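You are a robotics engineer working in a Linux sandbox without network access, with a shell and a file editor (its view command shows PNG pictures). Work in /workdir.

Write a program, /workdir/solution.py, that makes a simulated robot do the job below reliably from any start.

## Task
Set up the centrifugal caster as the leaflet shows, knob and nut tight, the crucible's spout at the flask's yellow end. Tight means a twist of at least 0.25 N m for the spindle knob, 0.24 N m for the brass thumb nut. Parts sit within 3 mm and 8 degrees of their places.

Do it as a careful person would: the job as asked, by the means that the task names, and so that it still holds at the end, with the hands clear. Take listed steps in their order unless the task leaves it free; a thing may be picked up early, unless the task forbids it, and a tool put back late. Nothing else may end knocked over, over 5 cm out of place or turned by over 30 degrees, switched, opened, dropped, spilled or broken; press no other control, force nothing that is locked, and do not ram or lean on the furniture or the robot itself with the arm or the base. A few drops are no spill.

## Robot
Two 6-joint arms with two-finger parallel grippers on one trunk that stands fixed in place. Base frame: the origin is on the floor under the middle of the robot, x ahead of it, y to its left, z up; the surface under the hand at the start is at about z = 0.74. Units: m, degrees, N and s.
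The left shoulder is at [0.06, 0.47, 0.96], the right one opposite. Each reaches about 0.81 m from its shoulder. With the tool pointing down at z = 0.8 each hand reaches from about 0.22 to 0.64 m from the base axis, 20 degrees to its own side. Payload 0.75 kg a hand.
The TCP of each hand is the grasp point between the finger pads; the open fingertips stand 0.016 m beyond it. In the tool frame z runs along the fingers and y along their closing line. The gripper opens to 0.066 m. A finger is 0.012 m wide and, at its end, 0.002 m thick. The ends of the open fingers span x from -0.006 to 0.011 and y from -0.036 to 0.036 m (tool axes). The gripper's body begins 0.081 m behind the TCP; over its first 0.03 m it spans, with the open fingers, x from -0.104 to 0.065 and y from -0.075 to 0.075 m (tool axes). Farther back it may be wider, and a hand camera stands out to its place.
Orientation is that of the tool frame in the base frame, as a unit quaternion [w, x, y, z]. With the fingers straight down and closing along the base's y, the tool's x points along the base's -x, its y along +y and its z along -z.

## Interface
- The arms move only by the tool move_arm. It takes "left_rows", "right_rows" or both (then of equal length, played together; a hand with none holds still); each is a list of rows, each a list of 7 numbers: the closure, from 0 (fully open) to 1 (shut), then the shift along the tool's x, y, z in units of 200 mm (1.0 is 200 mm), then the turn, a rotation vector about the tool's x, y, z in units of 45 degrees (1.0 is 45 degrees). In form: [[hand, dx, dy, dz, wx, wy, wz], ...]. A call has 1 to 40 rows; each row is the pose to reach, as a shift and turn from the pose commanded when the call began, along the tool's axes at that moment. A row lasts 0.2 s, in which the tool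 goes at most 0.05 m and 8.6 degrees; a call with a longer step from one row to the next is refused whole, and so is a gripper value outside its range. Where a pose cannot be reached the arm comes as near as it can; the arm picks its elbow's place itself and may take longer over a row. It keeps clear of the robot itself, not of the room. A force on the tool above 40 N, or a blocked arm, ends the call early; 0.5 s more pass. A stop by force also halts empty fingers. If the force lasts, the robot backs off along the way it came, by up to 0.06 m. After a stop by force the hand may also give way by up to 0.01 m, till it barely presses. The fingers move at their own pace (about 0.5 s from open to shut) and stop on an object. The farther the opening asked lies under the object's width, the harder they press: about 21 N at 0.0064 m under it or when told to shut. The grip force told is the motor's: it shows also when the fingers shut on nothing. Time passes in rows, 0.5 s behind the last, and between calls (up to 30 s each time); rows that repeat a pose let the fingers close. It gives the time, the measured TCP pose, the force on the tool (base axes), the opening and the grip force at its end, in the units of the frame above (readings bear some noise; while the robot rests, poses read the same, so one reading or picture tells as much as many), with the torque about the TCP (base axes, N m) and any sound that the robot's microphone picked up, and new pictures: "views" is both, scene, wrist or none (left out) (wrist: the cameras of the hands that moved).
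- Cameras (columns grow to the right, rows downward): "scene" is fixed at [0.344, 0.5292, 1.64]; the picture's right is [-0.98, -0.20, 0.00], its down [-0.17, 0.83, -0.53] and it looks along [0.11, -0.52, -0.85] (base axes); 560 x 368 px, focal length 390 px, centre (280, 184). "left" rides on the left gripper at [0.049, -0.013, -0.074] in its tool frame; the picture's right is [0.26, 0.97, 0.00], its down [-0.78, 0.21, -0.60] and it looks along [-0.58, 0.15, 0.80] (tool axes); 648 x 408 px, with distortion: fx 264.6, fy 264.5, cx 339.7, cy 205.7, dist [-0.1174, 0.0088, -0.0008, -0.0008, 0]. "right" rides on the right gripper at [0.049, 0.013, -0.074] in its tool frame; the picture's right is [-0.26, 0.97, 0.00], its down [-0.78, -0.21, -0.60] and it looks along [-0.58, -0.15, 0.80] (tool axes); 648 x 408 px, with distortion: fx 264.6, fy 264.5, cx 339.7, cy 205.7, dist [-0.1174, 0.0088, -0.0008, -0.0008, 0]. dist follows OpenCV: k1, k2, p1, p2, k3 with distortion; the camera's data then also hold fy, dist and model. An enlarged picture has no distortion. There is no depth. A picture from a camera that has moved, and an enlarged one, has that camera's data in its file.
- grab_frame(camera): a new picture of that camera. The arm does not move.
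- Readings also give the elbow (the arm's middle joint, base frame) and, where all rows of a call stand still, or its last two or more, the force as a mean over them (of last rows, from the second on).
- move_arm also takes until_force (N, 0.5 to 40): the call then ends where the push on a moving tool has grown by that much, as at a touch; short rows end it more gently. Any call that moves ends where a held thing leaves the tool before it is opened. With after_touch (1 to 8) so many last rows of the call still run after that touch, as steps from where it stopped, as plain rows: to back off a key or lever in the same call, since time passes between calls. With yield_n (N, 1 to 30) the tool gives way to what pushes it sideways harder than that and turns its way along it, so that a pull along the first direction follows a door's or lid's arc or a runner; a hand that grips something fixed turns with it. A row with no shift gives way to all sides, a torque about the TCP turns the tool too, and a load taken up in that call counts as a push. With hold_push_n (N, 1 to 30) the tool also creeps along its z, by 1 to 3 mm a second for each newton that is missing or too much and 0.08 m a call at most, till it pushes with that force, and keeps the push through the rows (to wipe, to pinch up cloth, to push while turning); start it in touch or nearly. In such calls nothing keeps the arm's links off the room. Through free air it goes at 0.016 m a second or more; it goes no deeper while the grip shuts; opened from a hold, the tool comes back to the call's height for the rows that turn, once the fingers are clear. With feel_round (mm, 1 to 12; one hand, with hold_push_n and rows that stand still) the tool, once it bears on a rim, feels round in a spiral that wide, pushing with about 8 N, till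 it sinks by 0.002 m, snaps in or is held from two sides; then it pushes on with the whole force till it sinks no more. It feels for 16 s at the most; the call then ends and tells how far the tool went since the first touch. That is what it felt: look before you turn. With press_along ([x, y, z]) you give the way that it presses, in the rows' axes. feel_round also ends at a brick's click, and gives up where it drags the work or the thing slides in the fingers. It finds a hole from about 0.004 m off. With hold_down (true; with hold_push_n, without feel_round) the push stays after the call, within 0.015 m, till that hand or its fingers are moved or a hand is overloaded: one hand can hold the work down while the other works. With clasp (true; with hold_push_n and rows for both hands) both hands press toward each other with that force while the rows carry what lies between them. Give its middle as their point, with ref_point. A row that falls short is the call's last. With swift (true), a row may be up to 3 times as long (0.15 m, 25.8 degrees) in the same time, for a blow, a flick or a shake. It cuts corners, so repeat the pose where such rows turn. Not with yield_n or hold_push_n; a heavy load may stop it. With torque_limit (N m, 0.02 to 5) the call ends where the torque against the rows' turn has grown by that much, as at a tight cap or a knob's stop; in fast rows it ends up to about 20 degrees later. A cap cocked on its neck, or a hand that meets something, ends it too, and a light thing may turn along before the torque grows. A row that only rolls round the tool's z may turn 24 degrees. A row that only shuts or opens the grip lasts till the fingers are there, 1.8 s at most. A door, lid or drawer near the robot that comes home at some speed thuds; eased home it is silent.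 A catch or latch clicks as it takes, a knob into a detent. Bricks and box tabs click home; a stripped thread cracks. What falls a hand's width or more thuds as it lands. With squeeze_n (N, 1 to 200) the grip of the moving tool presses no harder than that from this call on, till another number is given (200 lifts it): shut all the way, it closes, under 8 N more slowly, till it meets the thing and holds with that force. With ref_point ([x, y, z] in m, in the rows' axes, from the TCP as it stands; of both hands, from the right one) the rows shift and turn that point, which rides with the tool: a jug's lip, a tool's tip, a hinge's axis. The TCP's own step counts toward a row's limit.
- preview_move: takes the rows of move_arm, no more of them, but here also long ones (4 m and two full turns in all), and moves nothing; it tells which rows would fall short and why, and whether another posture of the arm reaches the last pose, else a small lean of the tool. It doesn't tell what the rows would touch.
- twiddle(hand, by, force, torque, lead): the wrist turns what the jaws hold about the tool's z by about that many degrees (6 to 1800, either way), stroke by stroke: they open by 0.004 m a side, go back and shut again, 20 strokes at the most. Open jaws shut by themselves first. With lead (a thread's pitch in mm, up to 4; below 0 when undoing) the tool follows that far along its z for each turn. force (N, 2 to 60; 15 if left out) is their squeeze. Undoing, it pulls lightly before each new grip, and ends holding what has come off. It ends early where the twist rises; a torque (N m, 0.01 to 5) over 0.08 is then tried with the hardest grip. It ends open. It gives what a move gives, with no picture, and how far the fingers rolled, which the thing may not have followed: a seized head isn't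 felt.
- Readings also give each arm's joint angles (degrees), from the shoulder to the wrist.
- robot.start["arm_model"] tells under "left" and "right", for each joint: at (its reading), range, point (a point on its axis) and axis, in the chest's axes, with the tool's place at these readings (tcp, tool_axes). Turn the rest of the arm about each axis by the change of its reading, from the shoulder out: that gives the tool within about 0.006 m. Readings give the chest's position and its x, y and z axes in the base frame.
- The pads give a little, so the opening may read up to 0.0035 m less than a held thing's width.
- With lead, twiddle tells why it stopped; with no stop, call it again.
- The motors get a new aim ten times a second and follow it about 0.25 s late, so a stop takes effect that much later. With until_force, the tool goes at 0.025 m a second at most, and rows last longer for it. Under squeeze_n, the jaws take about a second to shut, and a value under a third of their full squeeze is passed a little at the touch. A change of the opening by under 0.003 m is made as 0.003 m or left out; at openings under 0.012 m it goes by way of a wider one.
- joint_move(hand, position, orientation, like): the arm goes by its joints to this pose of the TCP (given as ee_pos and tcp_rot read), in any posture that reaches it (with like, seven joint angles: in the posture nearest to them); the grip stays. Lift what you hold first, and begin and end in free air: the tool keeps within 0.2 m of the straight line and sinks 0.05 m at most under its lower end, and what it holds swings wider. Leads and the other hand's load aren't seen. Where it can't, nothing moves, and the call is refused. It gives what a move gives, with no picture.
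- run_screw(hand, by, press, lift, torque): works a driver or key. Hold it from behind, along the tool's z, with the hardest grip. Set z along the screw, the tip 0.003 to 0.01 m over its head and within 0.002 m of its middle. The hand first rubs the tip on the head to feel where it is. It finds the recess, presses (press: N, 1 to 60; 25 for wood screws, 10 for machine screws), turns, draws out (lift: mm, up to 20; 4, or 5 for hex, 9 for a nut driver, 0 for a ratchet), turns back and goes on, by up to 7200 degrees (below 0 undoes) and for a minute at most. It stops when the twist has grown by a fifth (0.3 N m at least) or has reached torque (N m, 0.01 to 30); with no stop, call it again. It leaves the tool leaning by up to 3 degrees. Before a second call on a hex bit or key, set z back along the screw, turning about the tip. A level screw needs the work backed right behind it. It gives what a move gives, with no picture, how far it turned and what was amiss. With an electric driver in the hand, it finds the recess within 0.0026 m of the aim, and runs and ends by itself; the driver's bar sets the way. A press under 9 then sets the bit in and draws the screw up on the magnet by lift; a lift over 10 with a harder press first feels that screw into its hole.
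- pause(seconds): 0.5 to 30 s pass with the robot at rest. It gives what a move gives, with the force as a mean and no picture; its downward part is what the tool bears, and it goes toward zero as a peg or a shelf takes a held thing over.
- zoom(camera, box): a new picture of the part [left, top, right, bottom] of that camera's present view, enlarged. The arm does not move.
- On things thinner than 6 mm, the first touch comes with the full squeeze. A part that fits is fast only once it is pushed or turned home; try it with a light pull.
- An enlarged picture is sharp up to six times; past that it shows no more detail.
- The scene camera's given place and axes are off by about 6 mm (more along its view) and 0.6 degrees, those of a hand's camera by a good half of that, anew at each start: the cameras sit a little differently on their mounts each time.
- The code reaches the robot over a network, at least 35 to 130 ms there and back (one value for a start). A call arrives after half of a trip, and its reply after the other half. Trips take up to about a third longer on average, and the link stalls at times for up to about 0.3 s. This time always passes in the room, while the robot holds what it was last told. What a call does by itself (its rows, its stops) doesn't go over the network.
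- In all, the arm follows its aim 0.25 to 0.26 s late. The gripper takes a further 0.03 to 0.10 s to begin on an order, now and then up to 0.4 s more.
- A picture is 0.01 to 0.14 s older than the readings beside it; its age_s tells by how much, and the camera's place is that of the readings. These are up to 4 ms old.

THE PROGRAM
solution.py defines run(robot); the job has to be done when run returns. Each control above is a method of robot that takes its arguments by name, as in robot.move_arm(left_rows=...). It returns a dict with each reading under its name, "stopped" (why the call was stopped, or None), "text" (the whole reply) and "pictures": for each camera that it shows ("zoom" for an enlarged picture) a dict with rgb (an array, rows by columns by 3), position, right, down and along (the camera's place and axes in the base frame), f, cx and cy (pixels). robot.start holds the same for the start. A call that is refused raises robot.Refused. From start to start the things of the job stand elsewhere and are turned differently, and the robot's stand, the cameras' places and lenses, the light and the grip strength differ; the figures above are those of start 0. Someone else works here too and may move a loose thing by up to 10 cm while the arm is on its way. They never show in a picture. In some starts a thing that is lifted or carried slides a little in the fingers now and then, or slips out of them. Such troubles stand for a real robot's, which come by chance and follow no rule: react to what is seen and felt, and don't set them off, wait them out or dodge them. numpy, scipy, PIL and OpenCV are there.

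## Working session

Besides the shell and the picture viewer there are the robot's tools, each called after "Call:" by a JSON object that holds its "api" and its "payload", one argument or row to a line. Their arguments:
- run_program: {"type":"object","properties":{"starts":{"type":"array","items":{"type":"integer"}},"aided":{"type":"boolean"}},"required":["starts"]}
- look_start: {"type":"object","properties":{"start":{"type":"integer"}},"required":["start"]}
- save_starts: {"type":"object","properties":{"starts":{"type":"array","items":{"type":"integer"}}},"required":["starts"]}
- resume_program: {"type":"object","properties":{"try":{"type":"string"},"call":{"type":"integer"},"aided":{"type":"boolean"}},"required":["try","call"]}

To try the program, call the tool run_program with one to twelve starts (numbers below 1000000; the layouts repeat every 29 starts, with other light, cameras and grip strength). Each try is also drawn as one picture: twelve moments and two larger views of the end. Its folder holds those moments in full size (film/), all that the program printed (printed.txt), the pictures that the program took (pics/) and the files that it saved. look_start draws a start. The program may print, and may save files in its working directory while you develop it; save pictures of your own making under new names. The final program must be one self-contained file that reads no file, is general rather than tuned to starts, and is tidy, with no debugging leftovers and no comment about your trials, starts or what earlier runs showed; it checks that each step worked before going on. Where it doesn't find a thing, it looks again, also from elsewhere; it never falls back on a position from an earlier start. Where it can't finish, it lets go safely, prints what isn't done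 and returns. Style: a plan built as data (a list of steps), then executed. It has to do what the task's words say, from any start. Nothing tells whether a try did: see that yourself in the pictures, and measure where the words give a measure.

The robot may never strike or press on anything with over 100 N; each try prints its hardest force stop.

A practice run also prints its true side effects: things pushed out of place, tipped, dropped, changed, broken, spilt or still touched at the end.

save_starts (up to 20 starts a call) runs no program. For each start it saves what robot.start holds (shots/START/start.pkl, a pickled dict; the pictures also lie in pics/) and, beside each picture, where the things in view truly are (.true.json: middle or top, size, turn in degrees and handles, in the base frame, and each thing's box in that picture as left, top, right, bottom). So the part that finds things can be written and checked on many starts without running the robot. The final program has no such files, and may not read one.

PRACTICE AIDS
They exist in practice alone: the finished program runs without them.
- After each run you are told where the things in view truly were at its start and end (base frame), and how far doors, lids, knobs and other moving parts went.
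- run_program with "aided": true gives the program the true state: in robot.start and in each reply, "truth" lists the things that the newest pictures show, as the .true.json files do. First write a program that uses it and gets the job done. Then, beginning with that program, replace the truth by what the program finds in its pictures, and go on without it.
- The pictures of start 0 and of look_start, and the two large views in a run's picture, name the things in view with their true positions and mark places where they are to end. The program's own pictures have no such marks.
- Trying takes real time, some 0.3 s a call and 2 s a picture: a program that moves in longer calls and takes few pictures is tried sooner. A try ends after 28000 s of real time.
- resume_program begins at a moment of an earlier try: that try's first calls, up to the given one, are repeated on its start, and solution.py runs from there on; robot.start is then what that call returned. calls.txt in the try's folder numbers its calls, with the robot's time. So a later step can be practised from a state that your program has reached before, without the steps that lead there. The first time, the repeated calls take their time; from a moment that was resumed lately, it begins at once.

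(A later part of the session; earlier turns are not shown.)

```bash
cd /workdir && cat src/f_find.py src/g_place.py
```

```text
# ------------------------------------------------------------------ finding things on the bench

CELL = 2.5 * MM
GRID = np.stack(np.meshgrid(np.arange(0.1, 0.85, CELL), np.arange(-0.65, 0.65, CELL), indexing="ij"), -1)
TINT = np.array([[1 / 3, 1 / 3, 1 / 3], [1, -1, 0], [0, 1, -1]], np.float32)


def flattened(T, z=BENCH):
    return pose((T[0, 3], T[1, 3], z), rz(yaw_of(T)))


def covered(picture, carrier, bodies):
    """The pixels that these bodies take up, and a little more."""
    mask = np.zeros(picture.rgb.shape[:2], np.uint8)
    for body in bodies:
        for solid in body.shape.solids:
            corners = apply(in_camera(picture, carrier, body), solid.corners)
            if corners[:, 2].max() > 0.02:
                cv2.fillConvexPoly(mask, cv2.convexHull(picture.project(corners).astype(np.int32)), 1)
    return cv2.dilate(mask, np.ones((5, 5), np.uint8)) > 0


def likeness(tints, tint):
    leeway = np.array([0.28, 0.05 + 0.25 * abs(tint[1]), 0.05 + 0.25 * abs(tint[2])], np.float32)
    return np.exp(-0.5 * (((tints - np.float32(tint)) / leeway) ** 2).sum(-1))


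class PlanView:
    """A picture laid out on the bench as tints, without what the `known` bodies take up."""

    def __init__(self, picture, carrier, known):
        camera = carrier @ picture.mount
        self.eye = camera[:3, 3]
        points = apply(inv(camera), np.dstack([GRID, np.full(GRID.shape[:2], BENCH)]))
        uv = picture.project(points).astype(np.float32)
        free = cv2.remap(np.uint8(~covered(picture, carrier, known)), uv, None, cv2.INTER_NEAREST) > 0
        self.seen = free & picture.shows(uv) & (norm(GRID - self.eye[:2]) < 1.5 * (self.eye[2] - BENCH))
        tints = cv2.remap(picture.tone, uv, None, cv2.INTER_LINEAR) @ TINT.T
        plain = self.seen & (norm(tints[..., 1:]) < 0.15) & (tints[..., 0] > 4.4)
        self.bench = np.median(tints[plain], 0) if plain.any() else np.float32([5, 0, 0])
        self.tints = (tints - self.bench) * self.seen[..., None]
        around = cv2.medianBlur(np.uint8((self.tints[..., 0] * 100 + 128).clip(0, 255)), 41) / 100 - 1.28
        self.odd = 1 - np.exp(-((self.tints[..., 0] - around) / 0.1) ** 2 - (norm(self.tints[..., 1:]) / 0.1) ** 2)

    def guesses(self, kind, most=4):
        """For each patch that has the tint and size of this kind, the poses that would explain it."""
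        middle, (length, width) = np.array(kind.patch[:3]) * MM, np.array(kind.patch[3:]) * MM
        nearer = 1 - middle[2] / (self.eye[2] - BENCH)
        like = np.float32(likeness(self.tints, kind.tint) * self.odd - 0.25) * self.seen
        count = int(np.ceil((120 if length > 0.2 else 36) / kind.symmetry))
        yaws = np.arange(count) * 2 * np.pi / kind.symmetry / count
        half = int((np.hypot(length, width) / 2 + 0.02) / CELL / nearer)
        cells = np.stack(np.mgrid[-half:half + 1, -half:half + 1], -1) * CELL * nearer
        scores = []
        for yaw in yaws:
            out = (abs(cells @ rz(yaw)[:2, :2]) - (length / 2, width / 2)).max(-1)
            inner, ring = out <= 0, (out > 3 * MM) & (out < 14 * MM)
            scores.append(cv2.filter2D(like, -1, np.float32(inner / inner.sum() - ring / ring.sum())))
        best = np.max(scores, 0)
        for _ in range(most):
            cell = np.unravel_index(best.argmax(), best.shape)
            if best[cell] < 0.15:
                return
            spot = np.r_[self.eye[:2] + (GRID[cell] - self.eye[:2]) * nearer, BENCH + middle[2]]
            yield [pose(spot, rz(yaw)) @ pose(-middle) for yaw, score in zip(yaws, scores)
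                   if score[cell] > 0.75 * best[cell]]
            best[norm(GRID - GRID[cell]) < 0.02 + width / 2] = 0


def snap(picture, carrier, body, poses, screens, reach):
    """Give the body the best of these poses, shifted by up to `reach` onto the picture's edges."""
    best, camera = (-1.0, poses[0]), carrier @ picture.mount
    for body.T in poses:
        points, uv, normal = outline(picture, carrier, body, screens, 120)
        if len(points) > 15:
            scale = picture.f / np.median(apply(in_camera(picture, carrier, body), points)[:, 2])
            shift, score = best_shift(picture, uv, normal, reach * scale, max(1, round(1.4 * MM * scale)))
            axes = picture.mount if body.held else camera
            if score > best[0]:
                best = score, pose(axes[:3, :2] @ shift / scale) @ body.T
    body.T = best[1]
    return best[0]


def share_seen(picture, carrier, body, screens):
    eye = inv(in_camera(picture, carrier, body))[:3, 3]
    facing = body.shape.facing(eye)[:, :3]
    whole = (~body.shape.hides(eye, facing, -0.15 * MM)).sum()
    return len(outline(picture, carrier, body, screens, len(facing))[0]) / max(whole, 1)


# ------------------------------------------------------------------ what is where

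FLASK_ON_REST = 6 * MM
VIEWS = [(0.36, 0.10), (0.22, 0.12), (0.47, 0.15), (0.52, 0.30), (0.36, 0.32), (0.22, 0.33),
         (0.29, 0.02), (0.42, 0.23), (0.29, 0.22), (0.56, 0.42), (0.42, 0.45)]


def resting_height(body):
    return BENCH + FLASK_ON_REST * (body.name == "flask")


class Workplace:
    """The two hands and all that they have seen."""

    def __init__(self, robot):
        self.hands = [Hand(robot, side) for side in ("left", "right")]
        self.base, self.rotor, self.rest, self.loose = None, None, None, []
        self.oriented = set()

    def things(self):
        return [body for body in [self.base, self.rotor, self.rest] + self.loose if body and not body.held]

    def screens(self, hand):
        return [hand.jaws()] + [hand.held] * bool(hand.held) + self.things()

    # -------------------------------------------------------------- moving clear of things

    def gap_around(self, T, shape, skip=None, far=0.03):
        """The room between a shape at T and the things."""
        skin = apply(T, shape.skin)
        for thing in self.things():
            theirs = apply(thing.T, thing.shape.skin)
            if thing is not skip and (skin.min(0) < theirs.max(0) + far).all() \
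                    and (theirs.min(0) < skin.max(0) + far).all():
                far = thing.shape.distance(apply(inv(thing.T), skin), far)
                far = shape.distance(apply(inv(T), theirs), far)
        return far

    def headroom(self, points):
        """The room over the bench and over what may stand beyond the parts: the leaflet's slope
        behind them and low things beside them."""
        x, y, z = points.T
        back = np.full(len(points), self.base.T[0, 3] + 0.085)
        for thing in self.things():
            corners = apply(thing.T, thing.shape.corners)
            cx, cy, _ = corners[corners[:, 0].argmax()]
            back = np.maximum(back, cx - 0.3 * abs(y - cy))
        beside = 0.045 * (abs(y - self.base.T[1, 3]) > 0.41)
        return np.minimum(z - BENCH - beside, 0.45 * (z - BENCH - np.clip(1.9 * (x - back), -1, 0.27))).min()

    def clearance(self, hand, T, opening, skip=None):
        """The room around the fingers, and around the rest of the gripper and the forearm."""
        fingers = self.gap_around(T, jaws_shape(round(opening / MM)), skip)
        q = joints_for(hand.shoulder, T)
        forearm = self.gap_around(pose(wrist_of(T), rz(q[0]) @ ry(q[1] + q[2] - np.pi / 2)), FOREARM_SHAPE)
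        return fingers, min(self.gap_around(T, GRIPPER, skip), forearm, self.headroom(apply(T, GRIPPER.skin)))

    def crossing(self, hand, start, goal):
        """Poses from one to the other that are in reach, turning either way round, or None."""
        spin = Rotation.from_matrix(goal[:3, :3] @ start[:3, :3].T).as_quat()
        short = wrap(2 * np.arctan2(spin[2], spin[3]))
        for angle in (short, short - np.copysign(2 * np.pi, short)):
            rest = rotvec((rz(angle) @ start[:3, :3]).T @ goal[:3, :3])
            count = int(max(norm(wrist_of(goal) - wrist_of(start)) / 0.03, (abs(angle) + norm(rest)) / (6 * DEG))) + 2
            poses = [pose(wrist_of(start) * (1 - t) + wrist_of(goal) * t, rz(angle * t) @ start[:3, :3] @ turn(rest * t))
                     @ pose(UP * HAND) for t in np.linspace(0, 1, count)]
            path = np.array([hand.readings_for(T) for T in poses])
            if (abs(np.clip(path, *JOINT_RANGE) - path)[1:, 3:] == 0).all() and abs(np.diff(path, axis=0)).max() < 1:
                return poses
        if not hand.held:
            first, last = hand.readings_for(start), hand.readings_for(goal)
            return [hand.true_pose(q) for q in np.linspace(first, last, int(abs(last - first).max() / (5 * DEG)) + 2)]

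    def passes(self, hand, T, room):
        jaws = jaws_shape(round(hand.gap / MM))
        if min(*self.clearance(hand, T, hand.gap), self.headroom(apply(T, jaws.corners))) < room \
                or hand.trunk_room(hand.readings_for(T)) < 4 * MM:
            return False
        if not hand.held:
            return True
        skin = apply(T @ hand.held.T, hand.held.shape.skin)
        return min(self.gap_around(T @ hand.held.T, hand.held.shape), self.headroom(skin),
                   np.maximum(skin[:, 0] - TRUNK_FRONT, skin[:, 2] - TRUNK_TOP).min() + 0.01) >= room

    def travel(self, hand, goal):
        """Up, across at the lowest height that clears everything, and down to the goal."""
        for other in self.hands:
            if other is not hand and goal is not hand.home and norm((other.T - other.home)[:3, 3]) > 0.06:
                self.travel(other, other.home)
        start = hand.T
        for height in np.arange(min(start[2, 3], goal[2, 3]), 1.12, 0.02):
            ends = [raised(T, max(0, height - T[2, 3])) for T in (start, goal)]
            poses = self.crossing(hand, *ends)
            if poses and (not self.base or all(self.passes(hand, T, 0.016) for T in poses)):
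                down = np.linspace(ends[1][2, 3] - goal[2, 3], 0, int((ends[1][2, 3] - goal[2, 3]) / 0.02) + 2)
                hand.follow(hand.line(ends[0], 0.03) + poses + [raised(goal, dz) for dz in down])
                return
        raise Trouble(f"the {hand.side} hand has no clear way")

    # -------------------------------------------------------------- looking

    def measure(self, hand, picture, free, reach, start=None):
        """Fit the bodies and the hand's pose to a picture; keep the result if the first body fits."""
        bodies, before = list(free), [body.T for body in free]
        carrier, covariance = fit([picture], hand.T, slack(8, 8, 2.5, 2.5), free, self.screens(hand), reach, start)
        if bodies[0].support < 0.55 or bodies[0].seen < 40:
            for body, body.T in zip(bodies, before):
                pass
            return False
        hand.learn(carrier, 6 * covariance[:6, :6] + np.diag(slack(0.1, 0.1, 0.05, 0.05) ** 2))
        change = covariance[6:, :6] @ np.linalg.solve(covariance[:6, :6], between(carrier, hand.T))
        for body, x in zip(bodies, change.reshape(-1, 6)):
            body.T = body.T @ step(x)
        return True

    def look(self, hand, free, doubt, focus=None):
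        """Look closely at the first of these bodies, which may seem off by `doubt`, and at what is held."""
        target = next(iter(free))
        focus = apply(target.T, target.shape.corners) if focus is None else focus
        points = apply(inv(hand.T), focus)
        if hand.held:
            near = apply(hand.held.T, hand.held.shape.skin)
            points = np.vstack([points, near[norm(near) < 0.07]])
        picture = hand.picture(points, doubt + 3 * MM)
        if hand.held:
            self.find_held(hand, picture)
        expected, middle = target.T, focus.mean(0)
        ray = middle - (hand.T @ hand.mount)[:3, 3]
        start = None
        if doubt > 3 * MM:
            spins = (0,) if target.kind.symmetry == ROUND or doubt < 8 * MM else (-4 * DEG, 0, 4 * DEG)
            depths = np.linspace(-doubt, doubt, 2 * int(doubt / norm(ray) * 25) + 3) * 0.7
            snap(picture, hand.T, target, [pose(middle + unit(ray) * depth, rz(spin)) @ pose(-middle) @ expected
                                           for depth, spin in product(depths, spins)], self.screens(hand), doubt)
            start, target.T = expected @ inv(target.T) @ hand.T, expected
        return self.measure(hand, picture, free, 3.5 * MM * picture.f / norm(ray), start)

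    def find_held(self, hand, picture):
        """Measure how the part sits in the fingers, where it may have slid or swung."""
        part, screens = hand.held, self.screens(hand)
        if hand.gap < hand.grasp.width - 6 * MM or hand.gap < 0.5 * MM:
            raise Trouble(f"the {part.name} is not in the fingers")
        before, results = part.T, []
        for swings in (None, (0,), (-6, -3, 3, 6), (-24, -18, -12, 12, 18, 24)):
            if swings:
                snap(picture, hand.T, part, [pose(PAD, ry(a * DEG)) @ pose(-PAD) @ before for a in swings],
                     screens, 8 * MM)
            for reach in (20, 8):
                fit([picture], hand.T, slack(), {part: slack(2, 2, 3, 3 * (part.kind.symmetry < ROUND))},
                    screens, reach)
            results.append((part.support, part.T))
            if part.support > 0.75:
                break
        part.support, part.T = max(results, key=itemgetter(0))
        if part.support < 0.4:
            part.T = before
            raise Trouble(f"the {part.name} does not show in the fingers")

    def sight(self, hand, part, doubt, focus=None):
        """Look closely at a part that lies on the bench."""
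        return self.look(hand, {part: slack(15, 0.2, 0.1, 8 * (part.kind.symmetry < ROUND))}, doubt, focus)

    # -------------------------------------------------------------- searching

    def search(self, hand, picture, name):
        """The thing of this name that the picture shows and a closer look confirms, or None."""
        screens, kind, found = self.screens(hand), KINDS[name], []
        view = PlanView(picture, hand.T, [body for body in screens if body is not self.rest])
        if self.base:
            view.seen &= (abs(GRID - self.base.T[:2, 3] + (0.1, 0)) < (0.38, 0.45)).all(-1)
        for poses in view.guesses(kind, 8):
            body = Body(name, poses[0])
            score = snap(picture, hand.T, body, [raised(T, resting_height(body) - BENCH) for T in poses], screens, 0.01)
            if score > (0.25 if kind.tint == GREEN else 0.42) and share_seen(picture, hand.T, body, screens) > 0.6:
                found.append((score, body))
        for _, body in sorted(found, key=lambda guess: -guess[0])[:3]:
            close = hand.picture(apply(inv(hand.T) @ body.T, body.shape.corners), 0.012)
            if self.confirm(hand, close, body, screens, view.bench):
                return body, close
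        return None, None

    def confirm(self, hand, picture, body, screens, bench):
        """Whether the body, or the body turned end for end, has the picture's edges and its own tint."""
        middle = pose(np.array([body.kind.patch[0], 0, 0]) * MM * (body.name != "flask"))
        turns = (0, np.pi) if body.kind.symmetry == 1 else (0,)
        guess, results = body.T, []
        for angle in turns:
            snap(picture, hand.T, body, [guess @ middle @ pose(R=rz(angle + a * DEG)) @ inv(middle)
                                         for a in (-6, -3, -1.5, 0, 1.5, 3, 6)], screens, 0.012)
            for reach in (14, 7):
                fit([picture], hand.T, slack(), {body: slack(8, 8, 3, 4)}, screens, reach)
            results.append((body.support, body.T))
        body.support, body.T = max(results, key=itemgetter(0))
        x, y, z, length, width = np.array(body.kind.patch) * MM
        spots = [(x + a * length, y + b * width, z) for a, b in product(np.linspace(-0.42, 0.42, 8), repeat=2)]
        uv = picture.project(apply(in_camera(picture, hand.T, body), spots))
        u, v = uv[picture.shows(uv)].astype(int).T
        tinted = (likeness(picture.tone[v, u] @ TINT.T - bench, body.kind.tint) > 0.2).sum() > 0.25 * len(spots)
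        lies = abs(body.T[2, 3] - resting_height(body)) < (0.025 if self.base else 0.07) and tilt_of(body.T) < 12 * DEG
        return body.support > 0.6 and tinted and lies

    def orient(self, hand, picture):
        """Set the hand's readings right by the caster's base, where the picture shows it."""
        if hand in self.oriented:
            if share_seen(picture, hand.T, self.base, self.screens(hand)) > 0.5:
                self.look(hand, {self.base: slack()}, 0.015)
            return
        known = self.base, self.rest, self.loose
        self.base, self.rest, self.loose = None, None, []
        seen, close = self.search(hand, picture, "base")
        self.base, self.rest, self.loose = known
        if seen:
            if not self.base:
                level = flattened(seen.T) @ inv(seen.T) @ hand.T
                self.base = Body("base", flattened(pose(wrist_of(hand.T) - wrist_of(level)) @ seen.T))
            ends = round(wrap(yaw_of(self.base.T) - yaw_of(seen.T)) / np.pi)
            start = self.base.T @ inv(seen.T @ pose(R=rz(ends * np.pi))) @ hand.T
            if self.measure(hand, close, {self.base: slack()}, 6, start):
                self.oriented.add(hand)

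    def survey(self, names, near=None):
        """Look from one place after another till these things are found. Gives what is still missing."""
        names = list(names)
        views = [(hand, pose((x, y * hand.sign, 1.02), DOWN)) for part in (VIEWS[:3], VIEWS[3:6], VIEWS[6:])
                 for hand in self.hands for x, y in part]
        if near is not None:
            views.sort(key=lambda view: norm(view[1][:2, 3] + (0.08, 0) - near[:2]))
        for hand, view in views:
            if not names and hand in self.oriented:
                continue
            hand.grip(WIDEST)
            self.travel(hand, view)
            if hand.mount is hand.told_mount and not hand.calibrate():
                continue
            picture = hand.picture()
            self.orient(hand, picture)
            for name in list(names) * (hand in self.oriented):
                body, _ = self.search(hand, picture, name)
                if body:
                    eye = (hand.T @ hand.mount)[:3, 3]
                    ray = body.T[:3, 3] - eye
                    body.T = pose(eye + ray * (resting_height(body) - eye[2]) / ray[2], rz(yaw_of(body.T)))
                    if self.gap_around(body.T, body.shape, self.rest) > -5 * MM:
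                        self.loose.append(body)
                        names.remove(name)
                        if name == "flask" and not self.rest:
                            self.rest = Body("rest", flattened(body.T), shape=Shape(8).box(-35, 35, -36, 36, 0, 12))
        return names
```

```bash
cd /workdir && cat src/h_grasp.py src/i_skills.py src/j_plan.py
```

```text
# ------------------------------------------------------------------ choosing grasps

# Where the fingers take a part, in its own frame (mm, degrees): the place, the headings that they may
# lean toward, the part's width there, the height of the lowest fingertip, the opening to come with,
# how far they may cant, and a cost.
Pinch = namedtuple("Pinch", "x y headings width tip opening cant cost")
PINCHES = {
    "arm": [Pinch(24, 0, (0, 180), 40, 1, 54, 8, 0)],
    "collar": [Pinch(0, 0, (0,), 32, 1.5, 52, 0, 0)],
    "knob": [Pinch(0, 0, (22.5,), 41, 5, 58, 0, 0)],
    "large weight": [Pinch(0, 0, (0,), 52, 1.5, 66, 0, 0)],
    "small weight": [Pinch(0, 0, (0,), 40, 1.5, 58, 0, 0)],
    "nut": [Pinch(0, 0, (15,), 30.5, 3, 48, 0, 0)],
    "carriage": [Pinch(0, 0, (0,), 49.6, 2, 66, 8, 0), Pinch(29.6, 0, (90, -90), 4.3, 9, 20, 0, 1.5)],
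    "cradle": [Pinch(0, 0, (0,), 56, 5, 66, 8, 0), Pinch(0, 14, (90, -90), 40, 2, 50, 0, 0.5)],
    "crucible": [Pinch(2, 0, (0, 180), 38, 14, 56, 8, 0), Pinch(0, 0, (52, 128, -52, -128), 55.7, 16, 66, 0, 1)],
    "flask": [Pinch(0, 0, (0, 180), 50, 15, 66, 8, 0)],
}
PAD = np.array([3.5, 0, 10]) * MM
LEANS = np.arange(-24, 49, 4) * DEG
Grasp = namedtuple("Grasp", "G width opening cost slant")
Move = namedtuple("Move", "cost hand grasp goal")


def grasp_for(pinch, heading, lean, cant=0.0):
    """G is the tool's pose in the part's frame."""
    R = tool_turn(heading, lean, cant)
    tips = oblong(-1.3, 8.7, -pinch.opening / 2, pinch.opening / 2, 15) @ R.T
    G = pose(np.r_[(pinch.x, pinch.y) - (R @ PAD)[:2] / MM, pinch.tip - tips[:, 2].min()] * MM, R)
    cost = pinch.cost + ((lean / DEG - 10) / 30) ** 2 + (cant / DEG / 6) ** 2
    return Grasp(G, pinch.width * MM, pinch.opening * MM, cost, 0.0)


@lru_cache(None)
def grasps(name):
    shape = KINDS[name].shape
    every = [grasp_for(pinch, heading * DEG, lean, cant * DEG) for pinch in PINCHES[name]
             for heading, lean, cant in product(pinch.headings, LEANS, range(-pinch.cant, pinch.cant + 1, 4))]
    return [grasp for grasp in every if GRIPPER.distance(apply(inv(grasp.G), shape.skin)) > 4 * MM
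            and shape.distance(apply(grasp.G, GRIPPER.skin)) > 4 * MM]


def release_opening(grasp):
    return min(grasp.opening, grasp.width + 0.01)


def backed(T, grasp, height):
    """The tool's pose at this height on its way to a part at T: straight down, or slanting under the arm."""
    tool = T @ grasp.G
    return pose(height * (UP + grasp.slant * unit(tool[:3, 0] * (1, 1, 0)))) @ tool


def strain_at(hand, grasp, T, lift):
    strain = hand.strain(T @ grasp.G)
    return strain if strain == np.inf else max(strain, hand.strain(raised(T @ grasp.G, lift)))


def stances(hand, part, grasp, T, lift):
    """The poses like T in which the hand reaches the part with this grasp, by their cost."""
    count = min(part.kind.symmetry, 24)
    alike = [T @ pose(R=rz(2 * np.pi * k / count)) for k in range(count)]
    costs = [(strain_at(hand, grasp, A, lift), A) for A in alike]
    return sorted((stance for stance in costs if stance[0] < np.inf), key=itemgetter(0))


def crowding(place, hand, part, grasp, T, taking):
    """The cost of tight room on the way to a part at T; infinite where something is in the way."""
    fingers, body = 1.0, 1.0
    for height in (0.001 if taking else 0.004, 0.02, 0.04, 0.06):
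        tool = backed(T, grasp, height)
        fingers, body = np.minimum((fingers, body), place.clearance(
            hand, tool, grasp.opening if taking else release_opening(grasp), part))
        if taking and height > 0.01 and T[2, 3] < BENCH + 0.03:
            fingers = min(fingers, place.gap_around(tool @ inv(grasp.G), part.shape, part) + 2 * MM)
        if fingers < 0.5 * MM or body < 3 * MM:
            return np.inf
    return (max(0, 0.016 - body) / 0.008) ** 2 + (max(0, 0.005 - fingers) / 0.004) ** 2 + grasp.slant


def roomiest(place, hand, part, grasp, options, taking):
    """Of these stances the cheapest: its cost, the part's pose and the grasp."""
    best = np.inf, None, grasp
    for (cost, T), slant in product(options, (0, 0.6, 1.4) if taking and place.rotor else (0,)):
        if cost + slant < best[0]:
            slanted = grasp._replace(slant=slant)
            best = min(best, (cost + crowding(place, hand, part, slanted, T, taking), T, slanted), key=itemgetter(0))
    return best


def moves(place, part, start, goal, lift=0.04):
    """The ways to take a part from `start` to `goal` in one grasp, cheapest first. Either may be None."""
    queue = []
    for hand, grasp in product(place.hands, grasps(part.name)):
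        ends = [(0, None)] if goal is None else stances(hand, part, grasp, goal, lift)
        begins = ends and ([(0, None)] if start is None else stances(hand, part, grasp, start, 0.04))
        if begins:
            heappush(queue, (grasp.cost + 0.5 * begins[0][0] + ends[0][0], len(queue), hand, grasp, begins, ends))
    while queue:
        cost, number, hand, grasp, begins, ends = heappop(queue)
        if begins is None:
            yield Move(cost, hand, grasp, ends)
            continue
        putting, end, _ = (0, None, None) if goal is None else roomiest(place, hand, part, grasp, ends, False)
        cost = grasp.cost + putting
        if start is not None and cost < np.inf:
            taking, begin, grasp = roomiest(place, hand, part, grasp, begins, True)
            cost += 0.5 * taking
            if cost < np.inf:
                grasp = grasp._replace(G=inv(start) @ begin @ grasp.G)
                end = None if goal is None else end @ inv(begin) @ start
        if cost < np.inf:
            heappush(queue, (cost, number, hand, grasp, None, end))


def free_poses(place, part):
    """Poses on the open bench, clear of the things and of the arm's place, each with a cost."""
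    taken = np.ones(GRID.shape[:2], np.uint8)
    for thing in [thing for thing in place.things() if thing is not part] + [Body("arm", place.base.T)]:
        cells = (apply(thing.T, thing.shape.corners)[:, 1::-1] - GRID[0, 0, ::-1]) / CELL
        cv2.fillConvexPoly(taken, cv2.convexHull(cells.astype(np.int32)), 0)
    room = cv2.distanceTransform(taken, cv2.DIST_L2, 5) * CELL
    x, y = place.base.T[:2, 3]
    room[(GRID[..., 0] < 0.22) | (GRID[..., 0] > x + 0.07) | (abs(GRID[..., 1] - y) > 0.36)] = 0
    yaws = np.arange(0, 2 * np.pi / part.kind.symmetry - 0.01, np.pi / (12 if part.name == "arm" else 6))
    poses = []
    for spot, yaw in product(GRID[::8, ::10][room[::8, ::10] > 0.03], yaws):
        T = pose((*spot, BENCH), rz(yaw))
        cells = ((apply(T, part.shape.skin)[:, :2] - GRID[0, 0]) / CELL).astype(int)
        least = room[tuple(np.clip(cells, 0, np.array(room.shape) - 1).T)].min()
        if least > 8 * MM:
            poses.append(((max(0, 0.04 - least) / 0.02) ** 2 + 2 * norm(spot - part.T[:2, 3]), T))
    return poses


def stopover(place, part, then=None):
    """The best move to a free place from which the move `then` can take the part, or None."""
    options = free_poses(place, part)
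    if part.name == "flask" and place.rest:
        options = [(cost + 3, T) for cost, T in options]
        options += [(0, raised(place.rest.T @ pose(R=rz(a)), FLASK_ON_REST)) for a in (0, np.pi)]
    firsts = list(islice(moves(place, part, part.T, None), 24))
    best = Move(np.inf, None, None, None)
    for cost, T in sorted(options, key=itemgetter(0)):
        if then and cost < best.cost:
            stands = stances(then.hand, part, then.grasp, T, 0.04)
            stands = [stance for stance in stands if cost + stance[0] < best.cost]
            cost += roomiest(place, then.hand, part, then.grasp, stands, True)[0]
        for taking, hand, grasp, _ in firsts:
            extra = cost + taking - firsts[0].cost
            if extra < best.cost:
                stands = [stance for stance in stances(hand, part, grasp, T, 0.04) if extra + stance[0] < best.cost]
                putting, end, _ = roomiest(place, hand, part, grasp, stands, False)
                best = min(best, Move(extra + putting - 0.3, hand, grasp, end), key=itemgetter(0))
    return best if best.hand else None


# ------------------------------------------------------------------ the skills

PITCH = 1.5 * MM
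PLAY = slack(0.4, 0.2, 0.1, 1.5)
JOINT_DRAG = 0.15


class Fitter(Workplace):
    """Takes parts from the bench and puts them on the caster."""

    # -------------------------------------------------------------- taking and letting go

    def approach(self, hand, part, grasp):
        hand.grip(grasp.opening)
        self.travel(hand, backed(part.T, grasp, 0.06))
        for height, near, doubt in ((60, 15, 15), (24, 4, 5), (4, 3, 3)):
            hand.go(backed(part.T, grasp, height * MM), near * MM, near * MM, 0.01)
            if not self.sight(hand, part, doubt * MM):
                raise Trouble(f"the {part.name} is not where it was")
        hand.go(part.T @ grasp.G, 1.5 * MM, 1.2 * MM, 3 * MM)
        if norm(between(hand.T, part.T @ grasp.G)[:3]) > 4 * MM:
            raise Trouble(f"the fingers do not get to the {part.name}")

    def take(self, part, move):
        hand, grasp = move.hand, move.grasp
        self.approach(hand, part, grasp)
        hand.grip(0.0)
        if abs(hand.gap + 1 * MM - grasp.width) > 3 * MM:
            raise Trouble(f"the fingers missed the {part.name}")
        away, middle = backed(part.T, grasp, 0.04 if grasp.slant else 0.02), apply(inv(hand.T) @ part.T @ grasp.G, PAD)
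        part.T, part.held = pose((0, -middle[1], 0)) @ inv(hand.T) @ part.T, True
        hand.held, hand.grasp, hand.load = part, grasp, part.kind.mass
        hand.follow(hand.line(away, 8 * MM), free=False)
        near = apply(part.T, part.shape.skin)
        self.find_held(hand, hand.picture(near[norm(near) < 0.1], 8 * MM))

    def let_go(self, hand):
        part, T = hand.held, hand.T
        hand.grip(release_opening(hand.grasp))
        part.T, part.held = T @ part.T, False
        hand.held, hand.load = None, 0.0

    def shift(self, part, move):
        """Take a part to another place on the bench."""
        hand = move.hand
        self.take(part, move)
        self.travel(hand, raised(move.goal, 0.02) @ inv(part.T))
        hand.follow(hand.line(raised(move.goal, -2 * MM) @ inv(part.T), 4 * MM), free=False)
        self.let_go(hand)
        part.T = flattened(part.T, move.goal[2, 3])
        hand.rise(0.04, 0.01)

    # -------------------------------------------------------------- putting parts on the caster

    def anchors(self, anchor):
        free = {anchor: None, self.base: slack()}
        return {**free, self.rotor: PLAY} if self.rotor else free

    def look_at_seat(self, hand, anchor, seat, doubt):
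        skin = apply(anchor.T, anchor.shape.skin)
        focus = skin[norm(skin - apply(anchor.T, seat[:3, 3])) < 0.07]
        if not self.look(hand, self.anchors(anchor), doubt, focus):
            raise Trouble(f"the caster's {anchor.name} does not show as it should")

    def hover(self, hand, anchor, seat, entry):
        """Bring the held part right over its seat, a little above where it enters."""
        def tool(height):
            return raised(anchor.T @ seat, entry + height * MM) @ inv(hand.held.T)

        if norm(between(hand.T, tool(14))[:3]) > 0.02:
            self.travel(hand, tool(32))
            self.look_at_seat(hand, anchor, seat, 0.012)
        for height, near, doubt in ((14, 2, 4), (6, 0.8, 2)):
            hand.go(tool(height), near * MM, 2.5 * MM, 8 * MM)
            self.look_at_seat(hand, anchor, seat, doubt * MM)
        hand.go(tool(5), 0.8 * MM, 3 * MM, 3 * MM)

    def lower(self, hand, anchor, seat, height):
        """Lower the held part to this height over its seat, feeling round where it is stopped."""
        part, goal = hand.held, raised(anchor.T @ seat, height)
        for radius in (0, 1.2 * MM, 2.5 * MM):
            spin = 0.015 * radius / MM * (part.kind.symmetry < 3)
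            poses = [goal @ pose(rz(a)[:, 0] * radius, rz(spin * np.sin(2 * a))) @ inv(part.T)
                     for a in np.linspace(0, 2 * np.pi, 13)] + [goal @ inv(part.T)]
            hand.follow(poses if radius else hand.line(poses[-1], 2.5 * MM), free=False)
            if (hand.T @ part.T)[2, 3] < goal[2, 3] + 5.5 * MM:
                return True
        return False

    def mount(self, hand, anchor, seat, entry):
        """Put the held part on its seat and let go."""
        part = hand.held
        for _ in range(4):
            self.hover(hand, anchor, seat, entry)
            for height in [entry - 0.01] * (entry > 0.015) + [-2 * MM]:
                went = self.lower(hand, anchor, seat, height)
                self.look_at_seat(hand, anchor, seat, 2 * MM)
                miss = between(anchor.T @ seat, hand.T @ part.T)
                if not went or miss[2] > height + 6 * MM or norm(miss[:2]) > 2.5 * MM:
                    break
            else:
                self.let_go(hand)
                hand.rise(0.025, 6 * MM)
                return
            hand.rise(entry + 0.014 - miss[2], 6 * MM)
        raise Trouble(f"the {part.name} does not go on")

    def inspect(self, hand, part, anchor, seat):
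        """Measure a part on the caster. Gives how far it is from its seat."""
        self.look_at_seat(hand, anchor, seat, 4 * MM)
        part.T = anchor.T @ seat
        if not self.look(hand, {part: slack(2, 3, 2, 6 * (part.kind.symmetry < ROUND)), **self.anchors(anchor)}, 3 * MM):
            raise Trouble(f"the {part.name} does not show on its seat")
        return between(anchor.T @ seat, part.T)

    # -------------------------------------------------------------- turning a thread

    def stroke_for(self, part):
        """The hand, the grasp and the arc round the part's axis for the longest easy stroke."""
        best, yaws = (0.0, None, None, None), np.arange(-24, 24) * 7.5 * DEG
        for hand, lean in product(self.hands, LEANS[LEANS > 0]):
            grasp = grasp_for(PINCHES[part.name][0], 0.0, lean)
            poses = [pose(part.T[:3, 3], rz(yaw)) for yaw in yaws]
            arc = []
            for yaw, T in zip(yaws, poses):
                easy = strain_at(hand, grasp, T, 0.04) < 3 and \
                    crowding(self, hand, part, grasp, raised(T, -9 * MM), False) < 2.5
                arc = (arc + [yaw])[-17:] if easy else []
                worth = len(arc) - 2 * grasp.cost
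                if len(arc) > 3 and (worth > best[0] or not best[1]):
                    best = worth, hand, grasp, (arc[-1], arc[0])
        if not best[1]:
            raise Trouble(f"no hand can turn the {part.name}")
        return best[1:]

    def swing(self, hand, part, grasp, first, last):
        """Take the hand round the part's axis. Gives the twist against it at the end."""
        yaws = np.linspace(first, last, int(abs(last - first) / (7.6 * DEG)) + 2)[1:]
        aims, _ = hand.leads([hand.readings_for(pose(part.T[:3, 3], rz(yaw)) @ grasp.G) for yaw in yaws])
        hand.send(aims + aims[-1:] * 2)
        return hand.reply[hand.side + "_ft_torque"][2]

    def screw(self, part, anchor, seat, twist):
        """Turn a knob or nut down its thread, stroke by stroke, till it takes more than this twist."""
        hand, grasp, (first, last) = self.stroke_for(part)
        self.approach(hand, part, grasp._replace(G=inv(part.T) @ pose(part.T[:3, 3], rz(first)) @ grasp.G))
        most, idle = 0.0, 0.0
        for _ in range(int(10 * 2 * np.pi / (first - last))):
            self.look(hand, {part: slack(0.3, 2, 0.1, 15), **self.anchors(anchor)}, 3 * MM)
            left = between(anchor.T @ seat, part.T)[2]
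            hand.grip(0.0)
            if abs(hand.gap + 1 * MM - grasp.width) > 3 * MM:
                raise Trouble(f"the fingers missed the {part.name}")
            marks = np.linspace(first, last, 2 if left > 1 * MM else round((first - last) / (5 * DEG)) + 1)
            for here, yaw in zip(marks, marks[1:]):
                felt = self.swing(hand, part, grasp, here, yaw) - JOINT_DRAG
                most = max(most, felt) if left < 1.5 * MM else 0.0
                if most > 2 * twist:
                    break
            hand.grip(grasp.opening)
            idle += (first - last) * (most > twist)
            if most > 2 * twist or idle > 1.2 * (first - last):
                hand.rise(0.025, 6 * MM)
                return hand
            part.T = part.T @ pose(UP * PITCH * (yaw - first) / (2 * np.pi), rz(yaw - first))
            self.swing(hand, part, grasp, yaw, first)
            hand.go(pose(part.T[:3, 3], rz(first)) @ grasp.G, 2 * MM, 2 * MM, 3 * MM)
        raise Trouble(f"the {part.name} does not get tight")


# ------------------------------------------------------------------ the plan

# seat: the part's place on the base or the arm; entry: how far over it the part meets its pin or rim;
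# thread: how far over it the part is left, to be screwed down. All in mm; the twist is in N m.
Fit = namedtuple("Fit", "part on seat entry thread", defaults=[0])
Tighten = namedtuple("Tighten", "part on seat twist")
PLAN = [
    Fit("arm", "base", (0, 0, 62), 38),
    Fit("collar", "base", (0, 0, 74), 26),
    Fit("knob", "base", (0, 0, 84), 16, 9),
    Tighten("knob", "base", (0, 0, 84), 0.25),
    Fit("large weight", "arm", (-120, 0, 12), 52.5),
    Fit("large weight", "arm", (-120, 0, 24), 40.5),
    Fit("small weight", "arm", (-120, 0, 36), 28.5),
    Fit("nut", "arm", (-120, 0, 48), 16.5, 9),
    Tighten("nut", "arm", (-120, 0, 48), 0.24),
    Fit("cradle", "arm", (142, 0, 12), 7),
    Fit("carriage", "arm", (68, 0, 12), 7),
    Fit("crucible", "arm", (68, 0, 20), 8),
    Fit("flask", "arm", (142, 0, 20.7), 25),
]


class Job(Fitter):
    def anchor_of(self, task):
        return self.base if task.on == "base" else self.rotor

    def part_for(self, task):
        """A loose part of the kind that the step needs; it is searched for if none is known."""
        if not any(part.name == task.part for part in self.loose) and self.survey([task.part], self.last_seen):
            raise Trouble(f"no {task.part} is to be seen")
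        return next(part for part in self.loose if part.name == task.part)

    def ready_move(self, part, goal, lift):
        """The move that takes the part to its goal, after laying it down elsewhere if that helps."""
        ideal = next(moves(self, part, None, goal, lift), None)
        for tolerance in (3, 6, np.inf) if ideal else ():
            direct = next(moves(self, part, part.T, goal, lift), None)
            if direct and direct.cost < ideal.cost + tolerance:
                return direct
            detour = stopover(self, part, ideal)
            if direct and not detour:
                return direct
            detour = detour or stopover(self, part)
            if detour:
                self.shift(part, detour)
        raise Trouble(f"no grasp takes the {part.name} to its place")

    def attach(self, part):
        """Count a part as one with the arm from now on."""
        self.loose.remove(part)
        if self.rotor:
            self.rotor.shape = self.rotor.shape.joined(part.shape, inv(self.rotor.T) @ part.T)
        else:
            self.rotor = part

    def fit(self, task):
        anchor, part = self.anchor_of(task), self.part_for(task)
        seat, entry = raised(pose(np.array(task.seat) * MM), task.thread * MM), (task.entry - task.thread) * MM
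        move = self.ready_move(part, anchor.T @ seat, entry + 0.032)
        seat = inv(anchor.T) @ move.goal
        self.take(part, move)
        self.mount(move.hand, anchor, seat, entry)
        miss = self.inspect(move.hand, part, anchor, seat)
        if norm(miss[:3]) > 2.5 * MM or norm(miss[3:]) > 6 * DEG:
            raise Trouble(f"the {part.name} does not sit right")
        if not task.thread:
            self.attach(part)

    def tighten(self, task):
        anchor, part, seat = self.anchor_of(task), self.part_for(task), pose(np.array(task.seat) * MM)
        hand = self.screw(part, anchor, seat, task.twist)
        self.attach(part)
```

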